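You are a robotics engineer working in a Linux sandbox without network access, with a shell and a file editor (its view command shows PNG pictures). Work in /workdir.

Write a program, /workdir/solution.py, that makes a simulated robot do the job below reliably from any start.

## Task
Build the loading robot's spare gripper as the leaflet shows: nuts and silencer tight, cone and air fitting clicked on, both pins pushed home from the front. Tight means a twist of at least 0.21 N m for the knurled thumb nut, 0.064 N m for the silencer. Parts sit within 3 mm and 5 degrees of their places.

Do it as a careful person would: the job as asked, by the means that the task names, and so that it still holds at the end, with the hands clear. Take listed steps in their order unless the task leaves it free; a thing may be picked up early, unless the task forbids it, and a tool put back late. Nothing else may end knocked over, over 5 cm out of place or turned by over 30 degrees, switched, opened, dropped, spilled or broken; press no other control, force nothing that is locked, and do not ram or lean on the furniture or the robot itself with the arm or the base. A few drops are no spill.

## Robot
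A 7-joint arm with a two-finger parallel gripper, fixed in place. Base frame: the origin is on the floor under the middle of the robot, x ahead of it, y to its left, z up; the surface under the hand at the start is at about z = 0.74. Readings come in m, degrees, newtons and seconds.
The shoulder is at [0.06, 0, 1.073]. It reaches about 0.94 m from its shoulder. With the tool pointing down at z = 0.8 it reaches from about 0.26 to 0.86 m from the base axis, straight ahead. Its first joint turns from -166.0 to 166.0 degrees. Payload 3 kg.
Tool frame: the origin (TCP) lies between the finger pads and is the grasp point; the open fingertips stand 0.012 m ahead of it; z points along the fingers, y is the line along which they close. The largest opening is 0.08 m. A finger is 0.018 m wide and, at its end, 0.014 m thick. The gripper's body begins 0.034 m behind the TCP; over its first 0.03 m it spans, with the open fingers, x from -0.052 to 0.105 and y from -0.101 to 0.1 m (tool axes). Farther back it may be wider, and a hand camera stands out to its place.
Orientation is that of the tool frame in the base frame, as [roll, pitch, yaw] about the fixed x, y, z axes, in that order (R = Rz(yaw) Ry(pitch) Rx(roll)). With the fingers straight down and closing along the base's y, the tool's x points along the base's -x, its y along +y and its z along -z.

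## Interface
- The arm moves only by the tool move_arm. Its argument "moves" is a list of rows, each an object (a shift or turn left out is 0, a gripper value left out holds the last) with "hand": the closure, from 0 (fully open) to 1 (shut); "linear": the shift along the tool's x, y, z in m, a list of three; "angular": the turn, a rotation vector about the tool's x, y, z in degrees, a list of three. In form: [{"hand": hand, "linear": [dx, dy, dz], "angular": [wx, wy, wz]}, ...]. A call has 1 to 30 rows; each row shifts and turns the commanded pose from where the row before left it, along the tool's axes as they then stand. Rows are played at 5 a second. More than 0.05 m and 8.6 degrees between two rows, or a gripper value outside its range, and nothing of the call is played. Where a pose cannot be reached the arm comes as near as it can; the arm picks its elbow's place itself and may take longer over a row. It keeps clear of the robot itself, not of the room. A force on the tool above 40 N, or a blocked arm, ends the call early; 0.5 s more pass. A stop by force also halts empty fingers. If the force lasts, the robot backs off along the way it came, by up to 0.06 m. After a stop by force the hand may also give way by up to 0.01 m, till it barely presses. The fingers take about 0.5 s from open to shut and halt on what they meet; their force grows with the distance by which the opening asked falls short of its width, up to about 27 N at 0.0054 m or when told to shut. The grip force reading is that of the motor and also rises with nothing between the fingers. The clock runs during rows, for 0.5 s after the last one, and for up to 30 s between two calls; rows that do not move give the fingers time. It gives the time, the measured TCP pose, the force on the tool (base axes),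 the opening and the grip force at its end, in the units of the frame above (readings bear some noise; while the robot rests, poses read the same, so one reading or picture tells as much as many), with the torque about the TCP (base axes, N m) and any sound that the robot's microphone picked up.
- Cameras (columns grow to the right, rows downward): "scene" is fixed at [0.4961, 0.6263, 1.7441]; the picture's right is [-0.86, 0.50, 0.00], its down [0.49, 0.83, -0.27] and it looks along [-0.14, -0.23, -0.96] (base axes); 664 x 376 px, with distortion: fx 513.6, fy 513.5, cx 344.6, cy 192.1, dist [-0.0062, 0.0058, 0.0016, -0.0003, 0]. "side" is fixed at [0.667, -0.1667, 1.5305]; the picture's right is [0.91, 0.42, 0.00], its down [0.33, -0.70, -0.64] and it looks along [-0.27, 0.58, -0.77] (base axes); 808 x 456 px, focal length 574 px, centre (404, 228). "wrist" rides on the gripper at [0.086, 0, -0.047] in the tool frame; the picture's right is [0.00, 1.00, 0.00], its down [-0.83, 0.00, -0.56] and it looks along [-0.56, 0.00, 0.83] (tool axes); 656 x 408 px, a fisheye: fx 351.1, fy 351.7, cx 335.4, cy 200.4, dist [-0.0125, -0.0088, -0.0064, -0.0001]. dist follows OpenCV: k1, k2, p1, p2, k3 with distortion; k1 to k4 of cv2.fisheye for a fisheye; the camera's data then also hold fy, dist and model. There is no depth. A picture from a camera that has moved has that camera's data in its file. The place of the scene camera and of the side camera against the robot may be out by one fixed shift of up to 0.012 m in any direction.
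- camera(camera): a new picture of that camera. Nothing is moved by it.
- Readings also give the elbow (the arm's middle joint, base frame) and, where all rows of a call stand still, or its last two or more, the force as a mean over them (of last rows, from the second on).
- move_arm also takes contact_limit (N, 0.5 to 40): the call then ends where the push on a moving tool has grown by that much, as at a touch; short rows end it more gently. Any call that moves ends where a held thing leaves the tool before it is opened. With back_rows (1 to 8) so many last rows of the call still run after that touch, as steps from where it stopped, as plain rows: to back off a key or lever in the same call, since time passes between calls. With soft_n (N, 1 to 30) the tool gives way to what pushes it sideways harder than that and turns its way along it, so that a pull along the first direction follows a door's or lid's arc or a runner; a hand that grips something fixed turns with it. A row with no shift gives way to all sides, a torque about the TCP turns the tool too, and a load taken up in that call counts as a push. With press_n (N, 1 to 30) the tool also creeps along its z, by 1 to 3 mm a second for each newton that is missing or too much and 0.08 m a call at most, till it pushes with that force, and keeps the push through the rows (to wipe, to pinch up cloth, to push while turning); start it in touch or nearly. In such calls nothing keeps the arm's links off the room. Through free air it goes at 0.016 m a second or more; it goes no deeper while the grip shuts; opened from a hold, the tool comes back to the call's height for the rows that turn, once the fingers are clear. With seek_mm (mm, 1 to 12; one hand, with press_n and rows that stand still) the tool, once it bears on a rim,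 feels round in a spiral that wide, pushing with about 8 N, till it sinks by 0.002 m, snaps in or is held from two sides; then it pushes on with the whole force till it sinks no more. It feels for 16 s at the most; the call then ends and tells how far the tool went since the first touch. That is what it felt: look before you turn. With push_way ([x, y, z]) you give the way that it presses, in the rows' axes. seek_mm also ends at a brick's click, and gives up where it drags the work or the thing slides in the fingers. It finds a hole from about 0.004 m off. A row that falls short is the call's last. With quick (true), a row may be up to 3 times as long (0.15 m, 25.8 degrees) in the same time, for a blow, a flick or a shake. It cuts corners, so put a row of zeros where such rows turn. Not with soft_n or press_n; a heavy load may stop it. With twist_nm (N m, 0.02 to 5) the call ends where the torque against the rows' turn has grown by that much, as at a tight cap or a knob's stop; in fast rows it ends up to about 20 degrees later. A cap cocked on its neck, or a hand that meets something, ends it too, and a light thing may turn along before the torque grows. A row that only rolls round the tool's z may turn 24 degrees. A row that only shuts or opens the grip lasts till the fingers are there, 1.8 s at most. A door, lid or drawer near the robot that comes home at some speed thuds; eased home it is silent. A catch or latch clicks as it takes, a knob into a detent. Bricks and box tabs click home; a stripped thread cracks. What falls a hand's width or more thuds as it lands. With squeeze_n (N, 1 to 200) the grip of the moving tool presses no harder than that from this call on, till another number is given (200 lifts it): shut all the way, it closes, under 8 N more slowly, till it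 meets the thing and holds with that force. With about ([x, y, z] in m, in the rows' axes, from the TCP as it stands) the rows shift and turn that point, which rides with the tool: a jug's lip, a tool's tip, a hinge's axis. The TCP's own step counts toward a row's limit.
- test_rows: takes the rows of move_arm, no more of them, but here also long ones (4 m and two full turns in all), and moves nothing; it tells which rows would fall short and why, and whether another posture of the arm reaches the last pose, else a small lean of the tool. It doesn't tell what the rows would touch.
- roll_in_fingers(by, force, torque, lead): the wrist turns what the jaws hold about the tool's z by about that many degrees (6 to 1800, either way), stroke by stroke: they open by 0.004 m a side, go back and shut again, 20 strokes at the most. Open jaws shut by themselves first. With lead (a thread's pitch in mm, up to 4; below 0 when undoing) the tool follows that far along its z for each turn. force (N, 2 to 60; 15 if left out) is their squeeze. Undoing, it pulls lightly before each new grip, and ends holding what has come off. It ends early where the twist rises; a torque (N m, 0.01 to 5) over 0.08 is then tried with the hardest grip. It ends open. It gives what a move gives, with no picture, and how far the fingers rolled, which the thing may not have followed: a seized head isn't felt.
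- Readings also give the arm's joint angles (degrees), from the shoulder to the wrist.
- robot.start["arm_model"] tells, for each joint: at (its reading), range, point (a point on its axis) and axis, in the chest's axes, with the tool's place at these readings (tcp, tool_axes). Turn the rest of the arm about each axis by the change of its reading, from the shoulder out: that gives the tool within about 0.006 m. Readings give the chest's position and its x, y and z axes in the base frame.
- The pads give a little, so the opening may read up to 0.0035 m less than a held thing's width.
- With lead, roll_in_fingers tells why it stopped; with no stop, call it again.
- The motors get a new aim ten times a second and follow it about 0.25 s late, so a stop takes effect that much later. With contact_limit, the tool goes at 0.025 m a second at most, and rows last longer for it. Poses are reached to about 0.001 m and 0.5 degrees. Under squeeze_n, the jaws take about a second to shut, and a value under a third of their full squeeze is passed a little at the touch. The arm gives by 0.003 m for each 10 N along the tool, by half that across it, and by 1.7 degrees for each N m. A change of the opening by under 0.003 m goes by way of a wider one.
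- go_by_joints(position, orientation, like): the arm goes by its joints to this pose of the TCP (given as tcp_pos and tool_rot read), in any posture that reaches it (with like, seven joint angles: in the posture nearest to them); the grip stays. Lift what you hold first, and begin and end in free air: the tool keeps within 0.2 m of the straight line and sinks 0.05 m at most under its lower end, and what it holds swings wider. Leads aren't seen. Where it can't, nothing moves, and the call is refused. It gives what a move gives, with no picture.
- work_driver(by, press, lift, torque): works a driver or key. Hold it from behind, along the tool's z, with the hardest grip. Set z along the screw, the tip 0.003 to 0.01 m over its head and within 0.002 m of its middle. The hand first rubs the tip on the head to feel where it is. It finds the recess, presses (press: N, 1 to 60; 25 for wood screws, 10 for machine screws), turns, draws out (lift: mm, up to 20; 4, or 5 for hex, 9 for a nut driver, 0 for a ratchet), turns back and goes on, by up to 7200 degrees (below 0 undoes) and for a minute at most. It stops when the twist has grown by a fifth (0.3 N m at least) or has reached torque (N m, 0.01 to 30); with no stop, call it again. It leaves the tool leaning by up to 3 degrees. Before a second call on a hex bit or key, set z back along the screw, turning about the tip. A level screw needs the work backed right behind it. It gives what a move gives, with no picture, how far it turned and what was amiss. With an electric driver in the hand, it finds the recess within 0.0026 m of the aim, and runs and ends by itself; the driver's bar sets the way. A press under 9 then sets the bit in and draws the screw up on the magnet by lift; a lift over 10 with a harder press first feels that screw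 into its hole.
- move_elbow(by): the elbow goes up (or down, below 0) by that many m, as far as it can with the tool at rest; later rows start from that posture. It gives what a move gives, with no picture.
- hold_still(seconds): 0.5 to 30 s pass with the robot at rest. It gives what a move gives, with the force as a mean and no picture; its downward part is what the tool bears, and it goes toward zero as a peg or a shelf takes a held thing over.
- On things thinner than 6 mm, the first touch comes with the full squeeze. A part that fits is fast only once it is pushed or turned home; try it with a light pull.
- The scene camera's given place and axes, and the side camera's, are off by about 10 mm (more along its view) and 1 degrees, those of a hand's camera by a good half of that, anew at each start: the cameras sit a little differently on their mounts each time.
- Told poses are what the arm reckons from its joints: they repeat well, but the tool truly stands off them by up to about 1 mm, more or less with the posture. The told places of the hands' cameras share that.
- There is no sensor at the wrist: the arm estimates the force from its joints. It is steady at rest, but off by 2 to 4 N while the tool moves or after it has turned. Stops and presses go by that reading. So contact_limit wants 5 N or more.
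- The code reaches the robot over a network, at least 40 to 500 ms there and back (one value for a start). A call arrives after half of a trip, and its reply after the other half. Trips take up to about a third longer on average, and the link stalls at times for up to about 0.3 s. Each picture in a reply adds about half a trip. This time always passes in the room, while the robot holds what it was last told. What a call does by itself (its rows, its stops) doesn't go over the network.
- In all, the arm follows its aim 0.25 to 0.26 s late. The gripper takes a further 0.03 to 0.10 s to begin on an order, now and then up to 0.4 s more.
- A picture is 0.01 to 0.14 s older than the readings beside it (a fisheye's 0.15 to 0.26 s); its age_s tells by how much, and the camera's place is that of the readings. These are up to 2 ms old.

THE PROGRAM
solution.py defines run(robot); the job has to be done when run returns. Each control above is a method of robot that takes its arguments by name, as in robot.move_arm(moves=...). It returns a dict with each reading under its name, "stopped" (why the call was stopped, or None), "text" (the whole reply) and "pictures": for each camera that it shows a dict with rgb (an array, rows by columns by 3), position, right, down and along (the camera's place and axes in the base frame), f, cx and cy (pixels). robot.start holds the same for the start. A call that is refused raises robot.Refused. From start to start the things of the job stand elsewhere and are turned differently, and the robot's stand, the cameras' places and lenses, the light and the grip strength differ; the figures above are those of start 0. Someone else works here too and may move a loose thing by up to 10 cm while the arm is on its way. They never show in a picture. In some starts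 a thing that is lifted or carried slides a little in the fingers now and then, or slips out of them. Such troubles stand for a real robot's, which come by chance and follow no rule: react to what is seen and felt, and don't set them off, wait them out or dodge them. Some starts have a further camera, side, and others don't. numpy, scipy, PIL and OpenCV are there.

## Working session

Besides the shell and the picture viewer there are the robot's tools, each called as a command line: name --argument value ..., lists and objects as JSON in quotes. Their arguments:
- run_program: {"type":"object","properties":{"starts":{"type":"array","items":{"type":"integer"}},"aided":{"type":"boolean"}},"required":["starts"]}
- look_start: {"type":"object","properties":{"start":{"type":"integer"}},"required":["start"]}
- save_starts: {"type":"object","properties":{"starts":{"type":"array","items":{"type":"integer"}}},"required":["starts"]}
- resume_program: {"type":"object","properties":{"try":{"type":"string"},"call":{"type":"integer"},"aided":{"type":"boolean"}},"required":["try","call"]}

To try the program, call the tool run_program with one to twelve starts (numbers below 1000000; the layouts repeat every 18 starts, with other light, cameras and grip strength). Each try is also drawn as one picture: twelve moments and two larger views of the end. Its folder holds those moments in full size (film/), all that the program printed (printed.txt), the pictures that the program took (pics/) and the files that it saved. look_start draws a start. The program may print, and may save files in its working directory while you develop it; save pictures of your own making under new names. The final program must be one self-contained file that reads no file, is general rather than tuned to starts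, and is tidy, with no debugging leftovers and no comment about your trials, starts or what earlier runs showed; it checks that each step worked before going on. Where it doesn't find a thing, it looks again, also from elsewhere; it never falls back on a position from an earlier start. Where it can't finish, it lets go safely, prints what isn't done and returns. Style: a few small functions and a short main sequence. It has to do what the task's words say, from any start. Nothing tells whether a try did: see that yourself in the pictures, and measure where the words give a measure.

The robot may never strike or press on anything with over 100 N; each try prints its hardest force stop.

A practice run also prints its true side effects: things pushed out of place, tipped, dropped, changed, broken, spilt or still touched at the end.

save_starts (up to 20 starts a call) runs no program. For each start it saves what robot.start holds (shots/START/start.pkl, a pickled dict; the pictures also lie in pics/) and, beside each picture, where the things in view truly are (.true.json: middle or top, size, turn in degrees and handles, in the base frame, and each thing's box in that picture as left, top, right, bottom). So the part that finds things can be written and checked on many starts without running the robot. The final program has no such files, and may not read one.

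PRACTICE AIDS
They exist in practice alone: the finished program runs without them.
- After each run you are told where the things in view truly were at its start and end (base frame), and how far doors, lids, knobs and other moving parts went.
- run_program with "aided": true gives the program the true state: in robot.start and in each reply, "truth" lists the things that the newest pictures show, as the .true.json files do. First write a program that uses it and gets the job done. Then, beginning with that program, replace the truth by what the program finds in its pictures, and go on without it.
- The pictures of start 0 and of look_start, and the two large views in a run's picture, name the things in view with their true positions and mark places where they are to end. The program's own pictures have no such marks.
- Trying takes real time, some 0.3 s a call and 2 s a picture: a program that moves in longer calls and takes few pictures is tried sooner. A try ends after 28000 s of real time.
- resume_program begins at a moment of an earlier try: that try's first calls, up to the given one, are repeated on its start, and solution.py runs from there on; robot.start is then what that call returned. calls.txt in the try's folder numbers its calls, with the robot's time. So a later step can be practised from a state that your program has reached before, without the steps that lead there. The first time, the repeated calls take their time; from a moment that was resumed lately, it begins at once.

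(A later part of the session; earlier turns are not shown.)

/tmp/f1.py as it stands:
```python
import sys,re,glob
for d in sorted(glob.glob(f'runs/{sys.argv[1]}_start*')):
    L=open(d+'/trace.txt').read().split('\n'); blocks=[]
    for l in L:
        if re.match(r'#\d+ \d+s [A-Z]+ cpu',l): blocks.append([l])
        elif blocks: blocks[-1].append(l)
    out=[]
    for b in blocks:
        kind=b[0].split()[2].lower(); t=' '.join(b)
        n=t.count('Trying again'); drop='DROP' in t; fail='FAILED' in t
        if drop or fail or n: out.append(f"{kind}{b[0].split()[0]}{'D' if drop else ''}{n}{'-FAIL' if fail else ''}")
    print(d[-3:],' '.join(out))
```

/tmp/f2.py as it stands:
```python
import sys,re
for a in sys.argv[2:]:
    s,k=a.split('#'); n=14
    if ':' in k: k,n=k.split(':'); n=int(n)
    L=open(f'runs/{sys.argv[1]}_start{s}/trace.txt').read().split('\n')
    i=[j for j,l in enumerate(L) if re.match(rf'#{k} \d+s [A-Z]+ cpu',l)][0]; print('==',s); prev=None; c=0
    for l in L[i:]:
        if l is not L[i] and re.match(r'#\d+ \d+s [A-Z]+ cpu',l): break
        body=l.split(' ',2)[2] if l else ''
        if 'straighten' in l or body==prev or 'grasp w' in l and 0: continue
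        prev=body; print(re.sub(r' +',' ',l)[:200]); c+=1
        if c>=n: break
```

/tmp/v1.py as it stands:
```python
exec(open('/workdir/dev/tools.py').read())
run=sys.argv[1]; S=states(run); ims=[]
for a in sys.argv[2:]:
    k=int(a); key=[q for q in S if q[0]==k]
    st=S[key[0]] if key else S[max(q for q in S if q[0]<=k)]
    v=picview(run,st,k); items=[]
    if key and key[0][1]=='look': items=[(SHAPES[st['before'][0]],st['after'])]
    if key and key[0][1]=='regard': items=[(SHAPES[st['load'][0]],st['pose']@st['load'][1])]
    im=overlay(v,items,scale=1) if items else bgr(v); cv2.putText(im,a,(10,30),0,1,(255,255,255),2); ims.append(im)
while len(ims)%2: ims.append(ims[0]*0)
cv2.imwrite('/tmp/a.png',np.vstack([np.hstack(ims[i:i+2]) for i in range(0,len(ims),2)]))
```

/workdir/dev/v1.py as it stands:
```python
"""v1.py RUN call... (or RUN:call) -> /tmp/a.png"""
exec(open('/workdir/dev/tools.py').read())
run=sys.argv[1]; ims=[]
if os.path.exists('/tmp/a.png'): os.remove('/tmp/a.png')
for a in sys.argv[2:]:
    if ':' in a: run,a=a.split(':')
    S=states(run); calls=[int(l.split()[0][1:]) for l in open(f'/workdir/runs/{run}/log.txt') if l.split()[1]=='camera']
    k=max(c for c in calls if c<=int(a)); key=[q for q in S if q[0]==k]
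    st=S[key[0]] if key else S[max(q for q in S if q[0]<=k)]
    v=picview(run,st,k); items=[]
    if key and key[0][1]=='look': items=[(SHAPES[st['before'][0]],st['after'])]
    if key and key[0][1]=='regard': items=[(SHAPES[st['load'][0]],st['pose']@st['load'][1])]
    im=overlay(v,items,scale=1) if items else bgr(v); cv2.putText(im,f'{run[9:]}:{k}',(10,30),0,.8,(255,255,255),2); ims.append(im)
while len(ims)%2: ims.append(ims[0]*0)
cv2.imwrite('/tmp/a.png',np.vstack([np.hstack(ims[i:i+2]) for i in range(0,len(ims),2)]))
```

```bash
cd /workdir; cat src/e_base.py; cat dev/trace.py; python3 /tmp/f1.py 019
```

```text
# ---------------------------------------------------------------- finding the base and the camera's mount

OPEN_FINGERS = Shape([block('', (-1, 1), (-1, 1), (-61, -60))],
                     [seam((9, s * y, -4), (9, s * y, 7), X) for s in SIDES for y in (49.3, 54.3)]
                     + [seam((9, s * 43, 9.75), (9, s * 49, 9.75), X) for s in SIDES])


def grid(T, xs, ys, cell):
    """The points of a rectangle in T's xy plane, as rows by columns."""
    x, y = np.meshgrid(np.arange(*xs, cell), np.arange(*ys, cell))
    return carry(T, np.dstack([x, y, 0 * x]))


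def ports_in(view):
    """The middles of the blue and the yellow ring round the base's two ports, or None."""
    points = grid(shift(*view.pose[:2, 3], BENCH_GUESS - BENCH), (-350, 350), (-350, 350), 1.0)
    pixels = view.project(points)
    rgb = view.picture['rgb'][view.cells(pixels)] + 20.0
    blueness = (rgb[..., 2] - rgb[..., :2].mean(2)) / rgb.mean(2) * view.shows(pixels)
    r = np.hypot(*np.mgrid[-18:19, -18:19])
    bands = [(abs(r - middle) < 1.5).astype(np.float32) for middle in (10.5, 6.5, 15)]
    ring, inside, outside = [cv2.filter2D(blueness.astype(np.float32), -1, band / band.sum()) for band in bands]
    peaks = []
    for score in (ring - np.maximum(inside, outside), np.minimum(inside, outside) - ring):
        top = (score == cv2.dilate(score, np.ones((15, 15)))) & (score > 0.09)
        peaks.append(list(zip(score[top], outside[top], points[top])))
    pairs = [(a * b, p, q) for (a, by_p, p), (b, by_q, q) in itertools.product(*peaks)
             if abs(norm(p - q) - 2 * PORT_X) < 15 and abs(by_p - by_q) < 0.2 and abs(by_p + by_q) < 0.6]
    return np.array(max(pairs, key=lambda pair: pair[0])[1:]) if pairs else None


def base_at(ports):
    return shift(*ports.mean(0)) @ turn(z=heading(ports[1] - ports[0])) @ shift(y=-PORT_Y)


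def search_base(arm):
    """Sweeps over the bench, beginning where the scene camera looks, till the ports show."""
    scene = arm.robot.start['pictures']['scene']
    eye, along = np.array(scene['position']) * 1000, np.array(scene['along'])
    first = bearing(eye + along * (BENCH_GUESS - eye[2]) / along[2])
    for radius, offset in itertools.product((470, 380, 580), (0, -30, 30, -60, 60, -90, 90)):
        azimuth = float(np.clip(first + offset, -130, 130))
        arm.travel(hand_at(out_at(azimuth, radius, 1050), azimuth, -15), 1050)
        ports = ports_in(arm.look())
        if ports is not None and (ports.mean(0) - SHOULDER) @ base_at(ports)[:3, 1] > 0:
            return base_at(ports)
    raise Trouble('the base is not to be seen')


def calibrate(views, base):
    """The base's pose and the camera's error on its mount, from pictures of the base."""
    seen = [(view, ports_in(view)) for view in views]
    seen = [(view, view.project(ports)) for view, ports in seen
            if ports is not None and norm(base_at(ports)[:3, 3] - base[:3, 3]) < 30]
    if len(seen) < 4:
        raise Trouble('the base shows in too few pictures')
    spread = np.r_[10, 10, 10, 1e-3, 1e-3, 3, 8, 8, 12, 1, 1, 1]
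    ports = [(s * PORT_X, PORT_Y, 0) for s in SIDES]

    def place(x):
        return [(view, BASE, inv(view.told @ nudge(x[6:])) @ base @ nudge(x[:6])) for view, _ in seen]

    def misses(x):
        return np.r_[np.ravel([view.pixels(carry(T, ports)) - at for (view, _, T), (_, at) in zip(place(x), seen)]),
                     x / spread]

    def with_fingers(x):
        return place(x) + [(view.unmasked(), OPEN_FINGERS, inv(CAMERA @ nudge(x[6:]))) for view in views]

    found = least_squares(misses, np.zeros(12), loss='soft_l1').x
    for scene, reaches in ((place, (3, 2, 1.5)), (with_fingers, (4, 3, 2, 1.5, 1.5))):
        fine, share = fit(lambda x: scene(found + x), spread, reaches)
        found = found + fine
    if share < 0.4:
        raise Trouble('the base does not look as it should')
    return base @ nudge(found[:6]), nudge(found[6:])


def circle_base(arm, base):
    """Pictures of the base from several sides and distances."""
    middle, facing = carry(base, [0, -35, 0]), bearing(base[:3, 3])
    views = []
    for distance, yaw, tilt in ((225, -80, -10), (235, -30, 15), (200, 0, -28), (235, 40, 12), (225, 100, -10)):
        arm.travel(looking_at(middle, distance, facing + yaw, tilt), base[2, 3] + 125)
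        views.append(arm.look())
    return views


def overlook(base, x, y, tilt):
    """A pose for a picture of the bench from over a point in the base's frame, or as near to it as is in reach."""
    spot = within(carry(base, [x, y, 275]), 240, 560)
    return looking_at(spot, 0, bearing(spot), tilt)


def overview(base, aside=0):
    spots = [(x, 30, -12) for x in (-400, -200, 0, 200, 400)] + [(x, -170, -22) for x in (340, 110, -110, -340)]
    return [overlook(base, x + aside, y, tilt) for x, y, tilt in spots]


def all_round(base, aside):
    """Poses for pictures of what is built so far, from all sides."""
    middle, ways = carry(base, [0, -10, 50]), ((-60, 5), (-15, 12), (0, -28), (40, 10), (95, 5), (160, -5))
    return [looking_at(middle, 250, bearing(middle) + yaw + aside, tilt) for yaw, tilt in ways]


def mat_colour(views, base):
    points = grid(base @ shift(z=BENCH), (-420, 420), (-200, 120), 6.0).reshape(-1, 3)
    rgb = np.vstack([view.picture['rgb'][view.cells(pixels[view.shows(pixels)])] + 0.0
                     for view in views for pixels in [view.project(points)]])
    greenness = (rgb[:, 1] + 8) / (rgb[:, ::2].max(1) + 8)
    return np.median(rgb[greenness > np.percentile(greenness, 40)], axis=0)


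# ======== dev tracing (not part of the final program)
import pickle as _pk, time as _tm, traceback as _tb
_K = {'seal collar': 'collar', 'cylinder barrel': 'barrel', 'piston': 'piston', 'return spring': 'spring', 'gripper head': 'head', 'rod bush': 'bush',
      'gripper jaw': 'jaw', 'lock pin': 'pin', 'jaw pad': 'pad', 'drive cone': 'cone', 'knurled thumb nut': 'nut', 'air fitting': 'fitting'}
np.set_printoptions(suppress=True, precision=1, linewidth=200)
class _Rec:
    def __init__(s, r):
        s.r = r; s.start = r.start; s.Refused = r.Refused; s.k = RESUME[1] if RESUME else 0; s.last = r.start; s.truth = r.start.get('truth'); s.log = open('log.txt', 'w'); s.tr = open('trace.txt', 'w'); s.pic = 0; s.states = {}; s.seen = {}
    def __getattr__(s, name):
        def f(**kw):
            o = getattr(s.r, name)(**kw); s.k += 1
            if 'tcp_pos' in o: s.last = o
            if name == 'camera':
                s.truth = o.get('truth'); s.pic = s.k
                for n in {t['name'] for t in s.truth or []}:
                    s.seen = {q: t for q, t in s.seen.items() if q[0] != n or len([1 for t in s.truth if t['name'] == n]) < KIT.get(_K.get(n), 1)}
                    for t in s.truth:
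                        if t['name'] == n: s.seen[n, tuple(np.round(t['centre'], 2))] = t
            lines = [l for l in o['text'].split('\n') if not l.startswith(('chest', 'elbow', 'joints allow', 'truth'))]
            s.log.write(f"#{s.k} {name} n={len(kw.get('moves', []))} { {k: v for k, v in kw.items() if k != 'moves'} } " + ' | '.join(lines)[:900] + '\n'); s.log.flush()
            if name != 'camera' and ('leant' in o['text'] or 'passed its limit' in o['text'] or 'blocked' in o['text'] or 'left the tool' in o['text'] or 'heard' in o['text'] or 'seek_mm' in kw or 'short: row' in o['text'] or 'fell short' in o['text'] or 'out of reach' in o['text']):
                _say('    !', [l[:150] for l in lines if not l.startswith(('t:', 'tcp', 'tool', 'wrist', 'grip', 'joint', 'mean', 'stops so', 'hardest'))])
            return o
        return f
def _say(*a): print(f'#{_R.k} {_R.last.get("t", 0):.0f}s', *a, file=_R.tr, flush=True)
def _true(thing):
    L = [t for t in _R.truth or [] if _K.get(t['name']) == thing.kind]
    if not L: return ''
    t = min(L, key=lambda t: norm(np.array(t['centre']) * 1000 - thing.middle))
    return f"err {(thing.middle - np.array(t['centre']) * 1000) @ _C.base[:3, :3]} tilt {t.get('tilt')}"
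def _keep(tag, **kw):
    c = _C
    _R.states[_R.k, tag] = dict(base=c.base, mount=c.arm.mount, mat=c.arm.mat, opening=c.arm.opening, pic=_R.pic, pose=c.arm.pose, load=c.load and (c.load.kind, c.load.held, c.load.width), truth=_R.truth,
        **{n: [(t.kind, t.pose) for t in getattr(c, n)] for n in ('built', 'loose', 'fixtures')}, **kw)
    _pk.dump(_R.states, open('states.pkl', 'wb'))
_seen = []
def _wrap(name, before=None, after=None, owner=None):
    g = getattr(owner, name) if owner else globals()[name]
    def f(*a, **k):
        ctx = before(*a, **k) if before else None
        t0 = _tm.process_time(); r = g(*a, **k)
        if after: after(r, ctx, *a, **k)
        return r
    setattr(owner, name, f) if owner else globals().__setitem__(name, f)
def _setc(c, *a):
    global _C; _C = c
def _loc(t): return f'{t.kind}{carry(inv(_C.base), t.middle).round().astype(int).tolist()}' + ('' if t.pose[2, 2] > .97 else f'z{t.pose[2, 2]:.1f}') + f' {t.score:.2f}'
_wrap('refined', after=lambda r, c, *a, **k: _seen.append(r))
_wrap('__init__', _setc, lambda r, c, cell, arm: _say('base', gap(np.eye(4), cell.base), 'mount', gap(np.eye(4), arm.mount)), Cell)
_wrap('take_stock', lambda c, *a, **k: len(c.loose), lambda r, n, c, v, *a, **k: _say('  stock', len(v), [_loc(t) + ' ' + _true(t) for t in c.loose[n:] if k or t.pose[2, 2] < .97 or t.score < .55], 'missing', dict(c.missing()), _where(c.missing())), Cell)
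_wrap('look', None, lambda v, _, a: setattr(v, 'k', _R.k), Arm)
def _where(kinds): return [(_K[n], carry(inv(_C.base), np.array(t['centre']) * 1000).round().astype(int).tolist(), t.get('tilt')) for (n, i), t in _R.seen.items() if _K.get(n) in kinds]
def _strays(v, kind, *a):
    _C.thorough = getattr(_C, 'thorough', 0) + 1
    if _C.thorough > 4 and DROP: raise _GiveUp()
    _keep('stray', views=[(w.k, w.opening) for w in v], kind=kind, seen=dict(_R.seen)); t0 = _tm.process_time()
    L = sorted(_stray(v, kind, *a), key=lambda t: -t.score); _say('  strays', round(_tm.process_time() - t0), 's', [_loc(t) for t in L[:3]]); return L
_stray, stray_parts = stray_parts, _strays
class _GiveUp(Exception): pass
_skipped, _inspect = [], inspect
def inspect(c, s, a): return 0 if any(s is q for q in _skipped) else _inspect(c, s, a)
_go, _build = Cell.go, build
def _dropping_go(c, target):
    if c.load and c.drop:
        c.drop = False; arm = c.arm
        def play(rows, **o):
            del arm.play; rows = [dict(r) for r in rows][:30]; k = int(_rng.integers(int(.3 * len(rows)), len(rows)))
            rows[k]['hand'] = 1 - (c.load.width + 7) / 80; arm.play(rows[:k + 3] + [{}] * 3); arm.grip(0); _say('  DROP row', k, 'of', len(rows), carry(inv(c.base), arm.pose[:3, 3]).round()); return False
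        arm.play = play
    _go(c, target)
_bring = bring
def bring(c, pose):
    if _R.k - c.k0 > 520 and DROP: raise _GiveUp()
    if c.drop and c.early:
        c.drop = False; arm = c.arm; arm.move(shift(z=_rng.uniform(8, 22)) @ arm.pose, step=10, rest=0); arm.grip(c.load.width + 7); arm.move(shift(z=15) @ arm.pose, rest=3); arm.move(shift(z=100) @ arm.pose); arm.grip(0); _say('  DROP early'); c.check_load()
    _bring(c, pose)
def _dropping_build(c, step):
    c.drop, c.thorough = _rng.random() < DROP * (.6 if step.kind in ('fitting', 'silencer', 'collar', 'barrel', 'head', 'pin') else 1.7 if step.kind == 'pad' else 1), 0
    c.pinch, c.early, c.k0 = c.drop and _rng.random() < .1, _rng.random() < .25, _R.k
    try: _build(c, step)
    except (Trouble, _GiveUp) as e:
        _say('  FAILED', step.kind, e)
        if not DROP or step.kind in ('collar', 'barrel', 'piston', 'head', 'jaw'): raise Trouble('gave up')
        c.built.append(Thing(step.kind, c.base @ step.seat)); _skipped.append(step)
Cell.go, build = _dropping_go, _dropping_build
_plan_for = plan_for
def plan_for(c, t, e, d, g=holds):
    if g is pinches: c.pinch = False
    return None if c.pinch and not c.drop and t.pose[2, 2] < .97 else _plan_for(c, t, e, d, g)
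_wrap('knocked_off', None, lambda r, _, c: r and _say('  KNOCKED', r))
_wrap('build', lambda c, s: (_say(s.kind.upper(), 'cpu', round(_tm.process_time())), _keep('build')))
_wrap('plan_for', None, lambda p, _, c, t, e, d, g=holds: (p or d) and _say('  plan', g.__name__, _loc(t), p and f'c{p.cost:.1f} lean {lean(p.hand):.0f}/{lean(p.end @ inv(p.held)):.0f} roll {wrist_roll(p.hand):.0f}/{wrist_roll(p.end @ inv(p.held)):.0f} w{p.width} at {inv(p.held)[:3, 3]}'))
_wrap('look_closely', lambda c, t, h, l: t.pose, lambda r, p, c, t, h, l: (_say('  look', r, [round(float(s.score), 2) for s in _seen[-2:]], 'moved', gap(p, t.pose), _true(t)), _keep('look', before=(t.kind, p), after=t.pose)))
_wrap('grasp', None, lambda r, _, c, t, p: _say('  grasp w', round(c.arm.opening, 1), 'off', gap(p.hand, c.arm.pose), 'F', c.arm.force, 'g', _R.last['grip_force']))
_wrap('regard', lambda c: (_seen.clear(), c.load.held)[1], lambda r, h, c: (_say('  regard', r, len(_seen), gap(np.eye(4), c.load.held @ inv(h)), round(float(_seen[0].score), 2), round(float(max(s.score for s in _seen)), 2), _true(Thing(c.load.kind, c.arm.pose @ c.load.held))), _keep('regard', before=h)))
_wrap('way_left', None, lambda r, _, c, seat: _lefts.append(round(float(r), 1)) if not _lefts or abs(_lefts[-1] - r) > .15 else 0)
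_lefts = []
_wrap('push_home', lambda *a: _lefts.clear(), lambda r, _, c, s, seat: _say('  push', r, _lefts, 'at', (inv(seat) @ c.arm.pose @ c.load.held)[:3, 3], 'F', c.arm.force, 'J', np.round(c.arm.joints).astype(int).tolist()))
_wrap('start_thread', None, lambda r, _, c, s, a: _say('  thread caught', round(a), 'left', round(way_left(c, c.base @ s.seat), 1)))
_rolls = []
_wrap('roll', lambda a, *x, **k: wrist_roll(a.pose), lambda r, w, a, *x, **k: k and _rolls.append(f'{w - wrist_roll(a.pose):.0f}{"" if r else "!"}'), Arm)
_wrap('forget', lambda c, t: _tb.extract_stack()[-3].name != 'approach' and _say('  FORGET', _loc(t), _true(t)), None, Cell)
_wrap('swing', None, lambda r, _, c, s: _rolls.append(f'[{wrist_roll(r[0]):.0f}/{r[1]}]'))
_wrap('straighten', lambda a, t: list(a.joints), lambda r, j, a, t: abs(j[2]) > 22 and _say('  straighten', np.round(j).astype(int).tolist(), '>', np.round(a.joints).astype(int).tolist()), Arm)
_wrap('fasten', lambda *a: _rolls.clear(), lambda r, _, c, s, seat: _say('  fasten', r, ' '.join(_rolls), 'left', round(way_left(c, seat), 1) if c.load else None, 'F', c.arm.force))
_wrap('inspect', lambda *a: _seen.clear(), lambda r, _, c, s, a: (_say('  inspect', r if r is None else round(r, 1), [(round(float((inv(c.base @ s.seat) @ t.pose)[2, 3]), 1), round(float(t.score), 2)) for t in _seen[:1] + sorted(_seen[1:], key=lambda t: -t.score)[:2]], _true(Thing(s.kind, c.base @ s.seat))), _keep('inspect', step=STEPS.index(s) if 0 else [i for i, q in enumerate(STEPS) if q is s][0])))
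_wrap('detour', None, lambda r, _, c, t, s, m: _say('  detour', m, _loc(r[0]), 'end z', round(r[1].end[2, 2], 1)))
_wrap('set_down', lambda c, p: _say('  set down at', carry(inv(c.base), p[:3, 3])))
_print = print
def print(*a, **k):
    if 'file' not in k: _say('>>', *a)
    _print(*a, **k)
_run = run
def run(robot):
    global _R, STEPS, _rng; _R = _Rec(robot); _rng = np.random.default_rng(int(robot.start['pictures']['wrist']['rgb'].sum()))
    if RESUME:
        st = _pk.loads(RESUME[0])
        def init(c, arm):
            _setc(c); c.arm, c.base, arm.mount, arm.mat = arm, st['base'], st['mount'], st['mat']; c.floor = c.base[2, 3] + BENCH; c.load = None; c.lost_at = None; c.asides = itertools.cycle((-100, 50, 100, -50)); c.failed_grips = []; c.headroom = 12
            for n in ('built', 'loose', 'fixtures'): setattr(c, n, [Thing(*t) for t in st[n]])
        Cell.__init__ = init; STEPS = STEPS[len(st['built']) - 1:][:RESUME[2]]
    try: _run(_R)
    except Exception: _tb.print_exc(); _say(_tb.format_exc())
230 fitting#38D1 silencer#886 piston#4921 nut#740D1 bush#910D1 cone#965D1 jaw#1083D1 pin#1151D5-FAIL
231 fitting#34D1 collar#2212 spring#399D1 nut#617D1 jaw#934D1 pin#1020D1 pad#1112D1
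232 piston#275D1 spring#386D1 jaw#812D1 jaw#853D2-FAIL
233 piston#219D1 nut#328D1 nut#522D4-FAIL jaw#1107D1 jaw#1183D1 pin#13071-FAIL pad#1495D1 pad#1538D4-FAIL
234 collar#182D1 nut#454D10-FAIL bush#509D1 pad#734D3
235 collar#182D1 cone#649D1 jaw#722D1 pad#831D1 pad#877D3
236 spring#231D1 nut#309D1 nut#485D2 jaw#767D1 jaw#8441 pin#898D1 pin#9761-FAIL pad#1166D1
237 fitting#321 silencer#82D1 barrel#323D1 spring#435D1 nut#544D1 cone#891D1 pin#978D1 pad#1084D1 pad#1153D2
238 collar#179D2-FAIL
239 fitting#32D2 collar#244D1 piston#307D1 bush#705D1 jaw#777D1 jaw#859D1 pad#97010-FAIL
240 fitting#301 barrel#236D1 spring#334D1 head#4082 nut#474D1 nut#641D1 cone#902D1 jaw#968D10-FAIL
241 silencer#59D1 collar#198D1 spring#286D1 head#350D1 nut#673D1 cone#893D1 jaw#1002D1 jaw#1067D1 pad#1182D1 pad#1227D3
```

```bash
cd /workdir; python3 /tmp/f2.py 019 '239#970:14' '240#30:12' '240#968:20' '230#88:30' '237#32:12'
```

```text
== 239
#970 2009s PAD cpu 242
#972 2014s look True [0.62, 0.62] moved [-0.3 0.3 0. 0. 0. -0.8] err [ 0.9 -0.3 -0.2] tilt 49
#972 2014s plan holds pad[-14, 219, -15] 0.61 None
#972 2014s >> Trying again: the fingers cannot get at the pad.
#974 2037s inspect None [(0.3, 0.13), (7.8, 0.22), (27.9, 0.2)] err [62.2 -1.4 0.1] tilt 0
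#976 2040s inspect -0.3 [(-0.3, 0.74), (2.7, 0.48), (7.8, 0.28)] err [ 0.2 -1.4 0.1] tilt 0
#978 2045s look False [0.6, 0.6] moved [-0.2 -0.1 -0. 0. 0. -0.6] err [ 0.9 -0.5 -0.2] tilt 49
#978 2045s FORGET pad[-13, 219, -15] 0.61 err [ 0.9 -0.5 -0.2] tilt 49
#984 2055s stock 3 [] missing {'pad': 1} [('pad', [-14, 219, -15], 49), ('pad', [-31, 1, 153], 0)]
#1002 2092s stock 12 [] missing {'pad': 1} [('pad', [-14, 219, -15], 49), ('pad', [-31, 1, 153], 0)]
#1014 2118s strays 34 s ['pad[-14, 218, -14]z0.7 0.71', 'pad[-14, 218, -14]z0.7 0.70', 'pad[-14, 218, -14]z0.7 0.70']
#1014 2118s stock 18 ['pad[-14, 218, -14]z0.7 0.71 err [ 0.8 -1. 0.6] tilt 49'] missing {} []
#1016 2154s look True [0.92, 0.92] moved [-0.3 -0.1 0.2 -0.4 -0.1 -0.4] err [ 0.9 -0.6 0.5] tilt 49
#1016 2154s plan holds pad[-13, 219, -14]z0.7 0.71 None
== 240
#30 43s FITTING cpu 61
#34 52s look True [0.92, 0.92] moved [ 0.4 -0.3 -0.2 -0.7 -0.9 0.1] err [-1.1 0.1 -0.3] tilt 90
#34 52s plan holds fitting[332, 62, -20]z0.0 0.83 None
#35 52s plan holds fitting[332, 62, -20]z0.0 0.83 c20.2 lean 1/1 roll 45/-26 w15.8 at [4.3 5.3 8.1]
#36 52s plan holds fitting[332, 62, -20]z0.0 0.83 c32.2 lean 31/32 roll 44/10 w15.8 at [7.4 9.1 5.1]
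#36 52s detour 0 fitting[332, 62, -20]z0.0 0.83 end z 0.0
#49 98s >> Trying again: the fingers did not close on the fitting.
#51 103s inspect None [(0.7, 0.05), (7.9, 0.08), (3.8, 0.06)] err [-392.5 -106.5 29. ] tilt 92
#57 113s stock 3 ['fitting[332, 53, -24]z0.0 0.74 err [-0.9 0.8 -3.8] tilt 92'] missing {} []
#59 117s look True [0.68, 0.67] moved [ 0.3 -0.1 -1.2 -0. -0.4 -0. ] err [-1.3 2. -3.8] tilt 92
#59 117s plan holds fitting[331, 55, -24]z0.0 0.74 None
#60 117s plan holds fitting[331, 55, -24]z0.0 0.74 c25.5 lean 1/1 roll -15/-26 w15.8 at [ 6.3 7.6 24.2]
== 240
#968 1832s JAW cpu 151
#970 1838s look True [0.76, 0.57] moved [-0.2 -0.1 -0.3 0.2 0.1 -0. ] err [-0.5 -0. 0.4] tilt 92
#970 1838s plan holds jaw[25, 148, -27]z-0.0 0.79 None
#970 1838s >> Trying again: the fingers cannot get at the jaw.
#972 1871s inspect None [(-0.0, 0.2), (8.8, 0.19), (4.3, 0.15)] err [60.6 -0.6 0.2] tilt 0
#974 1875s inspect 0.5 [(0.5, 0.61), (0.7, 0.61), (7.0, 0.45)] err [-1.4 -0.6 0.2] tilt 0
#976 1881s look True [0.79, 0.68] moved [ 0.1 0.1 0.1 0. -0. -0. ] err [-0.6 0. 0.4] tilt 92
#976 1881s plan holds jaw[25, 148, -27]z-0.0 0.79 None
#976 1881s >> Trying again: the fingers cannot get at the jaw.
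#978 1914s inspect None [(-0.6, 0.12), (19.8, 0.16), (3.6, 0.16)] err [60.6 -0.6 0.2] tilt 0
#980 1919s inspect 0.4 [(0.4, 0.64), (0.6, 0.66), (6.8, 0.46)] err [-1.4 -0.6 0.2] tilt 0
#982 1924s look True [0.69, 0.69] moved [ 0.1 0.5 -0.2 1.2 -0.1 -0. ] err [-0.1 0.1 0.4] tilt 92
#982 1924s plan holds jaw[26, 148, -27]z-0.0 0.79 None
#982 1924s >> Trying again: the fingers cannot get at the jaw.
#984 1957s inspect None [(-0.4, 0.06), (11.5, 0.15), (4.8, 0.13)] err [60.6 -0.6 0.2] tilt 0
#986 1960s inspect 0.7 [(0.7, 0.64), (0.8, 0.64), (6.9, 0.47)] err [-1.4 -0.6 0.2] tilt 0
#988 1965s look True [0.76, 0.54] moved [-0.1 -0.2 0. -1.1 0.1 -0. ] err [-0.6 -0.3 0.5] tilt 92
#988 1965s plan holds jaw[25, 147, -27]z-0.0 0.79 None
#989 1965s plan holds jaw[25, 147, -27]z-0.0 0.79 c39.4 lean 17/17 roll -22/-32 w32 at [-11.8 -0. 32.7]
#990 1965s detour 0 jaw[25, 147, -27]z-0.0 0.79 end z -0.0
== 230
#88 177s SILENCER cpu 55
#90 183s look True [0.87, 0.69] moved [-0.2 -0. 0.4 -0. -0. -0.8] 
#91 183s plan holds silencer[350, 75, -5] 0.75 c4.2 lean 0/0 roll -24/103 w17 at [ 0. -0. 27.]
#97 197s grasp w 15.9 off [ 0.2 -0. -0.1 0.2 -0.2 0.3] F [ 1.8 1.1 -0.9] g 28.7
#100 205s regard False 21 [ 0. -0. 0. -0. -0. -0.] 0.15 0.19 
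#100 205s >> Trying again: the silencer has swung too far in the fingers.
#100 205s set down at [360. -50.1 -31. ]
#103 214s regard True 21 [ 0.2 -0.2 0.8 0.2 0.7 -0. ] 0.76 0.76 
#107 224s FORGET silencer[360, -50, -11] 1.00 
#109 228s inspect None [(-0.5, 0.1), (3.4, 0.07), (9.2, 0.06)] 
#115 240s stock 3 ['silencer[360, -50, -12] 0.84 '] missing {} []
#117 244s look True [0.86, 0.86] moved [-0.4 0.5 -0. 0. -0. -0.5] 
#118 244s plan holds silencer[360, -50, -12] 0.84 c2.9 lean 0/0 roll -20/-80 w17 at [-0. 0. 24.]
#123 255s grasp w 16.2 off [ 0.1 -0.3 0.3 0.1 0.1 0. ] F [ 0.6 -0.8 -0.4] g 28.9
#126 263s regard False 21 [ 0. -0. -0. -0. 0. -0.] 0.18 0.24 
#126 263s >> Trying again: the silencer has swung too far in the fingers.
#126 263s set down at [360. -50. -31.]
#129 272s regard True 21 [-0.2 -0. 0.1 0. 0.7 0. ] 0.76 0.77 
#133 281s FORGET silencer[360, -50, -11] 1.00 
#135 285s inspect None [(-0.2, 0.1), (8.9, 0.07), (3.7, 0.06)] 
#143 302s stock 3 ['silencer[360, -50, -12] 0.86 '] missing {} []
#145 306s look True [0.87, 0.83] moved [-0.5 0.5 -0. -0. -0. -0.1] 
#146 306s plan holds silencer[360, -50, -13] 0.86 c2.7 lean 0/0 roll -29/1 w17 at [-0. 0. 24.]
#152 319s grasp w 16.5 off [ 0.3 0.2 -0.1 0.4 0.2 0.1] F [-0.9 0.6 0.2] g 28.8
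#155 327s regard False 21 [ 0. -0. -0. -0. -0. 0.] 0.16 0.19 
#155 327s >> Trying again: the silencer has swung too far in the fingers.
#155 327s set down at [360. -49.9 -31. ]
#158 336s regard True 21 [-0.1 0. -0.2 -0. 0.8 -0. ] 0.88 0.88 
#162 345s FORGET silencer[360, -50, -11] 1.00 
#164 350s inspect None [(-0.6, 0.07), (3.6, 0.08), (8.3, 0.06)] 
== 237
#32 44s FITTING cpu 54
#36 52s look True [0.79, 0.82] moved [ 0.1 -0.3 -0.4 0. 0. 25.8] err [-0. 0.2 0.2] tilt 0
#37 52s plan holds fitting[288, 90, -10] 0.76 c5.3 lean 0/0 roll -61/8 w15.8 at [ 0. -0. 28.]
#43 64s grasp w 16.1 off [ 0.2 0.3 -0.1 -0.4 0.2 0.1] F [ 0.2 1.2 -0.1] g 42.0
#45 68s ! ['stopped in row 9: the held thing left the tool; the commanded pose is now the measured one']
#46 70s >> Trying again: the fitting slipped out of the fingers.
#48 74s inspect None [(0.2, 0.02), (3.4, 0.08), (7.2, 0.05)] err [-358.8 -188.4 33.3] tilt 91
#54 85s stock 3 ['fitting[299, 135, -24]z0.0 0.85 err [-0.2 0.9 0.4] tilt 91'] missing {} []
#56 89s look True [0.83, 0.83] moved [ 0.5 -0. 0. 0.3 -0.7 -0. ] err [-0.1 0.6 0.5] tilt 91
#57 89s plan holds fitting[299, 135, -24]z0.0 0.85 c43.6 lean 30/60 roll -64/79 w15.8 at [ 6.1 7.5 27.1]
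#65 105s grasp w 14.6 off [-0.9 -0.3 -0.7 -0.1 -0.2 0.4] F [-1.2 1.3 0.6] g 41.8
#68 114s regard True 21 [ 0.3 0.1 1.5 -0. 6.9 0. ] 0.91 0.94 err [1.9 1.7 0.2] tilt 1
```

```bash
cd /workdir; python3 dev/v1.py 019_start230 100 103 126 155; python3 /tmp/f2.py 019 '230#88:80' | tail -48
```

```text
#173 366s plan holds silencer[361, -50, -12] 0.84 c2.8 lean 0/0 roll -28/-82 w17 at [ 0. 0. 24.]
#180 380s grasp w 16.5 off [ 0.2 -0.1 -0.1 -0.1 0.2 0.2] F [ 0.7 0.1 -0.3] g 28.7
#183 388s regard False 21 [-0. 0. 0. -0. -0. 0.] 0.21 0.21 
#183 388s >> Trying again: the silencer has swung too far in the fingers.
#183 388s set down at [360. -50.1 -31. ]
#186 398s regard True 21 [-0.2 -0. 0.6 0. 1.1 -0. ] 0.76 0.79 
#190 406s FORGET silencer[360, -50, -11] 1.00 
#192 410s inspect None [(0.1, -0.02), (3.7, 0.07), (7.6, 0.03)] 
#200 427s stock 3 ['silencer[360, -49, -12] 0.84 '] missing {} []
#202 431s look True [0.85, 0.85] moved [-0.2 0.2 -0. 0. -0. 0.9] 
#203 431s plan holds silencer[360, -49, -12] 0.84 c2.7 lean 0/0 roll -28/0 w17 at [-0. 0. 24.]
#209 444s grasp w 16.5 off [ 0.1 -0.4 -0.1 -0.2 -0.1 -0.3] F [ 0.3 -1.9 1.6] g 28.6
#212 452s regard False 21 [ 0. 0. 0. 0. -0. -0.] 0.1 0.24 
#212 452s >> Trying again: the silencer has swung too far in the fingers.
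#212 452s set down at [360. -50. -31.]
#215 461s regard True 21 [ 0. 0. -0. -0. 0.9 0. ] 0.83 0.83 
#219 471s FORGET silencer[360, -50, -11] 1.00 
#221 475s inspect None [(-0.1, 0.1), (3.7, 0.07), (8.4, 0.05)] 
#229 491s stock 3 ['silencer[360, -49, -12] 0.82 '] missing {} []
#231 495s look True [0.86, 0.87] moved [-0. 0.4 -0. -0. -0. -7. ] 
#232 495s plan holds silencer[360, -49, -13] 0.82 c3.1 lean 0/0 roll -30/-84 w17 at [-0. 0. 24.]
#239 509s grasp w 16.5 off [ 0.6 0.2 0.3 -0.2 -0.2 0.2] F [-3.4 -0.3 0.6] g 29.0
#241 514s ! ['stopped in row 13: the held thing left the tool; the commanded pose is now the measured one']
#242 516s >> Trying again: the silencer slipped out of the fingers.
#244 520s inspect None [(-0.4, 0.08), (3.8, 0.1), (8.0, 0.06)] 
#252 536s stock 3 ['silencer[356, -64, -23]z-0.1 0.75 '] missing {} []
#254 541s look True [0.65, 0.64] moved [-0.9 0.4 -0.4 1. 2.7 0.4] 
#254 541s plan holds silencer[356, -64, -23]z-0.1 0.75 None
#255 541s plan holds silencer[356, -64, -23]z-0.1 0.75 c3.6 lean 2/2 roll -66/-36 w17 at [-1.7 -5.7 17.1]
#256 541s plan holds silencer[356, -64, -23]z-0.1 0.75 c3.8 lean 2/2 roll -66/36 w17 at [-1.7 -5.7 17.1]
#256 541s detour 0 silencer[356, -64, -23]z-0.1 0.75 end z -0.2
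#264 572s grasp w 16.5 off [ 0.3 -1. 0.4 0.1 -0.5 0.1] F [-0.7 2.3 -0.3] g 28.8
#264 572s set down at [350.9 -48. -19.5]
#267 578s regard True 27 [-0.4 -0.1 0.1 0. 1.5 -0.1] 0.86 0.89 
#271 586s FORGET silencer[360, -65, -22]z-0.2 1.00 
#277 597s stock 3 ['silencer[358, -67, -23]z-0.1 0.78 '] missing {} []
#279 603s look True [0.69, 0.65] moved [ 0.5 0. -0.8 0.4 0.8 0.1] 
#280 603s plan holds silencer[357, -67, -23]z-0.1 0.78 c21.3 lean 48/43 roll -143/33 w17 at [-2.7 -9. 22.6]
#286 617s grasp w 16.2 off [ 0.4 -0.3 -0.7 0.3 -0. -0.3] F [2.2 1.3 0.4] g 29.3
#290 630s regard True 21 [ 0. -0.2 -0.4 0.2 -8.1 -0.1] 0.69 0.76 
#293 637s push True [16.5, 3.6] at [-0.6 -1.2 3.6] F [0.6 1.5 0.1] J [-92, 18, 13, 147, 69, 34, -151]
#293 637s fasten False left 3.6 F [0.6 1.5 0.1]
#297 644s inspect 3.1 [(-1.2, 0.51), (3.1, 0.78), (5.0, 0.44)] 
#298 644s plan holds silencer[60, -54, 14] 1.00 c5.3 lean 0/0 roll 4/-2 w17 at [ 0. -0. 24.]
#305 661s grasp w 15.9 off [-0.5 0.1 -0.3 -0. -0.2 -0.2] F [ 0.8 -1.3 0.6] g 29.1
#306 663s push True [3.1] at [ 0. -0.1 3.1] F [-0.5 -0.1 0. ] J [-86, 14, 13, 153, -14, 13, -170]
#310 670s thread caught 50 left 3.0
#445 882s fasten True [135/50] 6! 4! left -0.4 F [-0.7 0.8 -0.1]
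```

View /tmp/a.png

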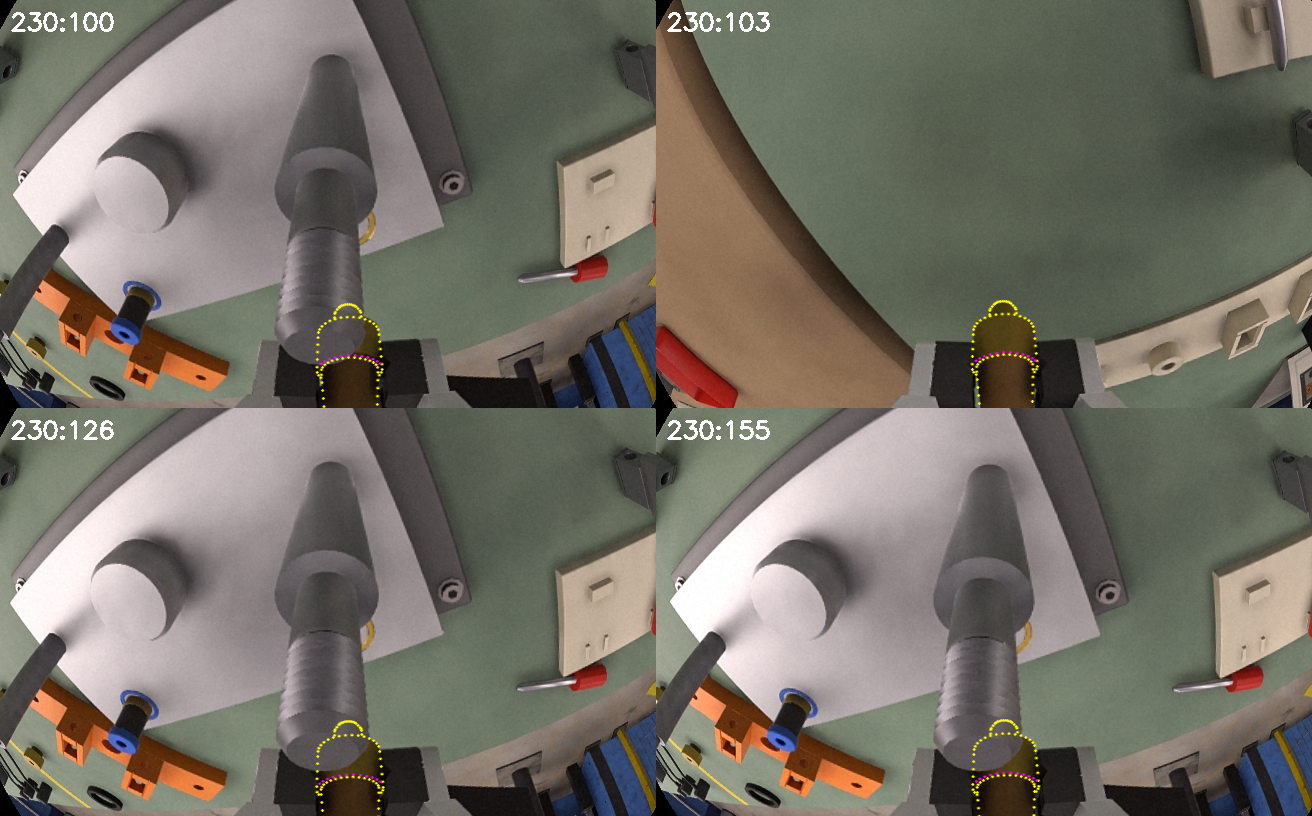

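```bash
cd /workdir; grep -n "pad\[" runs/019_start239/trace.txt | cut -c1-220 | head -12; grep -n "pad\[" runs/019_start239/trace.txt | cut -c1-220 | sed -n '13,60p' | grep -v "None$" | head -10; python3 dev/v1.py 019_start239 972 1016
```

```text
162:#794 1547s   FORGET pad[36, 105, -15] 0.86 err [  50.3 -114.7   -0.2] tilt 49
164:#816 1592s   stock 12 ['pad[-13, 219, -15] 0.61 err [ 1.2  0.  -0.2] tilt 49'] missing {'jaw': 1} [('jaw', [111, 120, -27], 92), ('jaw', [57, 166, 10], 0)]
220:#952 1962s   plan holds pad[-127, 89, -15] 0.94 c17.2 lean 40/40 roll 49/126 w16.8 at [ 0.  0. 27.]
228:#972 2014s   plan holds pad[-14, 219, -15] 0.61 None
233:#978 2045s   FORGET pad[-13, 219, -15] 0.61 err [ 0.9 -0.5 -0.2] tilt 49
236:#1014 2118s   strays 34 s ['pad[-14, 218, -14]z0.7 0.71', 'pad[-14, 218, -14]z0.7 0.70', 'pad[-14, 218, -14]z0.7 0.70']
237:#1014 2118s   stock 18 ['pad[-14, 218, -14]z0.7 0.71 err [ 0.8 -1.   0.6] tilt 49'] missing {} []
239:#1016 2154s   plan holds pad[-13, 219, -14]z0.7 0.71 None
244:#1022 2182s   plan holds pad[-14, 219, -14]z0.7 0.71 None
249:#1028 2209s   plan holds pad[-13, 219, -14]z0.7 0.71 None
254:#1034 2235s   plan holds pad[-13, 219, -14]z0.7 0.71 None
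259:#1040 2264s   plan holds pad[-13, 219, -14]z0.7 0.71 None
```

View /tmp/a.png

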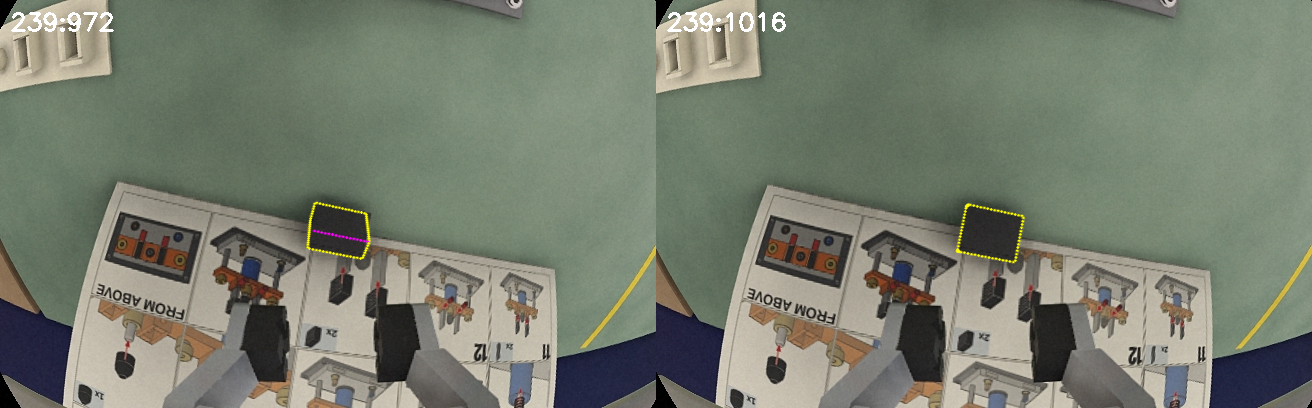

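```bash
cd /workdir; python3 /tmp/f2.py 019 '233#1307:10' '236#976:10' '232#853:16' '230#1151:26' | cut -c1-170
```

```text
== 233
#1307 3119s PIN cpu 550
#1309 3127s look False [0.06, 0.07] moved [ 2.9 0.8 11.1 -0.9 -7.2 -0. ] 
#1309 3127s FORGET pin[251, -135, -16]z0.0 0.82 
#1317 3142s stock 3 [] missing {'pin': 1} [('pin', [190, -125, -16], 5), ('pin', [250, -124, -16], 5)]
#1339 3187s stock 12 [] missing {'pin': 1} [('pin', [190, -125, -16], 5), ('pin', [250, -124, -16], 5)]
#1353 3213s strays 1 s []
#1353 3213s stock 18 [] missing {'pin': 1} [('pin', [190, -125, -16], 5), ('pin', [250, -124, -16], 5)]
#1375 3259s stock 9 [] missing {'pin': 1} [('pin', [190, -125, -16], 5), ('pin', [250, -124, -16], 5)]
#1389 3286s strays 1 s []
#1389 3286s stock 15 [] missing {'pin': 1} [('pin', [190, -125, -16], 5), ('pin', [250, -124, -16], 5)]
== 236
#976 1870s PIN cpu 196
#994 1904s stock 9 [] missing {'pin': 1} [('pin', [-31, -12, 92], 2), ('pin', [42, -461, -689], 111)]
#1006 1926s strays 1 s []
#1006 1926s stock 15 [] missing {'pin': 1} [('pin', [-31, -12, 92], 2), ('pin', [42, -461, -689], 111)]
#1028 1973s stock 9 [] missing {'pin': 1} [('pin', [-31, -12, 92], 2), ('pin', [42, -461, -689], 111)]
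#1040 1994s strays 1 s []
#1040 1994s stock 15 [] missing {'pin': 1} [('pin', [-31, -12, 92], 2), ('pin', [43, -462, -689], 111)]
#1062 2037s stock 9 [] missing {'pin': 1} [('pin', [-31, -12, 92], 2), ('pin', [44, -461, -689], 111)]
#1074 2058s strays 1 s []
#1074 2058s stock 15 [] missing {'pin': 1} [('pin', [-31, -12, 92], 2), ('pin', [44, -461, -689], 111)]
== 232
#853 1518s JAW cpu 93
#855 1522s look True [0.8, 0.8] moved [-0.1 -0.2 -0. 0. 0. 1.2] err [ 1.2 -0.1 0.2] tilt 0
#856 1522s plan holds jaw[-151, 61, 10] 0.59 c10.6 lean 20/20 roll 11/-36 w8 at [-0. 0. 73.]
#862 1535s grasp w 7.8 off [-0.2 0.3 -0.2 0. -0. 0.2] F [-1.6 1.1 1.4] g 28.0
#864 1540s ! ['heard: thud, thud']
#865 1542s ! ['heard: thud']
#865 1542s DROP row 12 of 14 [ 31. 1. 239.]
#866 1543s >> Trying again: the jaw slipped out of the fingers.
#868 1546s inspect None [(0.8, 0.2), (3.6, 0.22), (7.2, 0.19)] err [63.1 -0.9 0.2] tilt 0
#870 1549s inspect 0.2 [(0.2, 0.73), (3.6, 0.55), (6.7, 0.5)] err [ 1.1 -0.9 0.2] tilt 0
#876 1558s stock 3 [] missing {'jaw': 1} [('jaw', [768, -404, -767], 92), ('jaw', [-32, 1, 123], 0)]
#894 1599s stock 12 [] missing {'jaw': 1} [('jaw', [768, -404, -767], 92), ('jaw', [-32, 1, 123], 0)]
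#906 1649s strays 40 s ['jaw[333, 277, 13]z-0.8 0.44', 'jaw[333, 277, 13]z-0.8 0.44', 'jaw[334, 284, 21]z-0.9 0.42']
#906 1649s stock 18 ['jaw[333, 277, 13]z-0.8 0.44 err [ 365.6 276.1 -110.1] tilt 0'] missing {} []
#908 1685s look False [0.0, 0.16] moved [-1.3 -8.5 6. 3.8 5.3 8.5] err [ 356.7 267.1 -110.1] tilt 0
#908 1685s FORGET jaw[325, 268, 13]z-0.8 0.44 err [ 356.7 267.1 -110.1] tilt 0
== 230
#1151 2409s PIN cpu 136
#1153 2423s look True [0.89, 0.89] moved [-0.5 -0.8 0.8 0.4 -0.6 -0.2] err [0.4 0.1 1.1] tilt 5
#1154 2423s plan holds pin[249, -125, -15]z0.0 0.81 c13.6 lean 4/32 roll 9/-32 w15 at [-2.9 -5.6 71.1]
#1160 2442s grasp w 14.4 off [-0.1 0.7 -0.5 0.1 -0.1 0.1] F [ 1.5 -1.3 0.4] g 29.2
#1162 2449s ! ['heard: thud']
#1163 2450s DROP row 12 of 16 [ -35. -102. 198.]
#1164 2452s >> Trying again: the pin slipped out of the fingers.
#1168 2463s inspect None [(0.7, 0.05), (17.2, 0.12), (7.2, 0.11)] err [-63.6 202.2 116.2] tilt 174
#1170 2467s inspect 1.0 [(1.0, 0.7), (3.9, 0.5), (11.8, 0.45)] err [ 0.5 -0.1 0.1] tilt 0
#1176 2479s stock 3 [] missing {'pin': 1} [('pin', [165, -171, -24], 45), ('pin', [33, -214, -24], 174)]
#1198 2525s stock 12 ['pin[31, -214, -25]z0.0 0.71 err [-1.3 0. -0.6] tilt 174'] missing {} []
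#1202 2546s look True [0.81, 0.81] moved [ 1.5 -0.8 -0.2 -1. -1.6 0. ] err [-0.8 -0.1 -0.7] tilt 174
#1203 2546s plan holds pin[32, -214, -25]z0.0 0.71 c16.6 lean 25/28 roll -11/144 w15 at [-4.4 -8.3 66. ]
#1210 2574s grasp w 14.4 off [-0.2 0.3 0.2 0. 0. 0.1] F [-1.1 -1.1 0. ] g 28.8
#1212 2582s ! ['out of reach, approached as far as the arm can: row 17 (row 17: joint 4 at its end (1 is at the shoulder); short by 0.005 m and 8.0 degrees)']
#1213 2586s >> Trying again: the arm did not get to where it was sent.
#1213 2586s set down at [-190.1 -6.4 -23.7]
#1216 2593s regard True 27 [-0.8 -0.2 1.7 0.2 2.5 -0.3] 0.77 0.77 err [-0.1 0.7 -0.6] tilt 170
#1220 2603s FORGET pin[-210, 25, -24]z0.0 1.00 err [ -1.5 -0.6 -34.7] tilt 170
#1224 2613s inspect None [(2.0, 0.06), (44.5, 0.11), (40.2, 0.11)] err [180.3 -36.1 116.2] tilt 180
#1226 2618s inspect 1.1 [(1.1, 0.7), (2.6, 0.58), (8.5, 0.47)] err [ 0.5 -0.1 0.1] tilt 0
#1234 2635s stock 3 ['pin[-211, 24, -25]z0.0 0.81 err [ 0.7 0.3 -0.6] tilt 180'] missing {} []
#1236 2652s look True [0.53, 0.81] moved [-1.7 0.9 0.2 0.6 1.4 -0. ] err [-0.1 -0.1 -0.7] tilt 180
#1237 2652s plan holds pin[-211, 24, -25]z-0.0 0.81 c14.9 lean 25/28 roll -26/145 w15 at [-4.5 -8.3 71. ]
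#1244 2674s grasp w 14.7 off [-0.2 -0.2 -0.2 -0.1 -0.2 0.3] F [ 2. -2.3 -1.9] g 28.8
#1247 2682s regard True 27 [ 0.4 0.1 0.5 -0.2 -0.6 0.4] 0.66 0.66 err [-0.8 -0.1 -0.8] tilt 168
```

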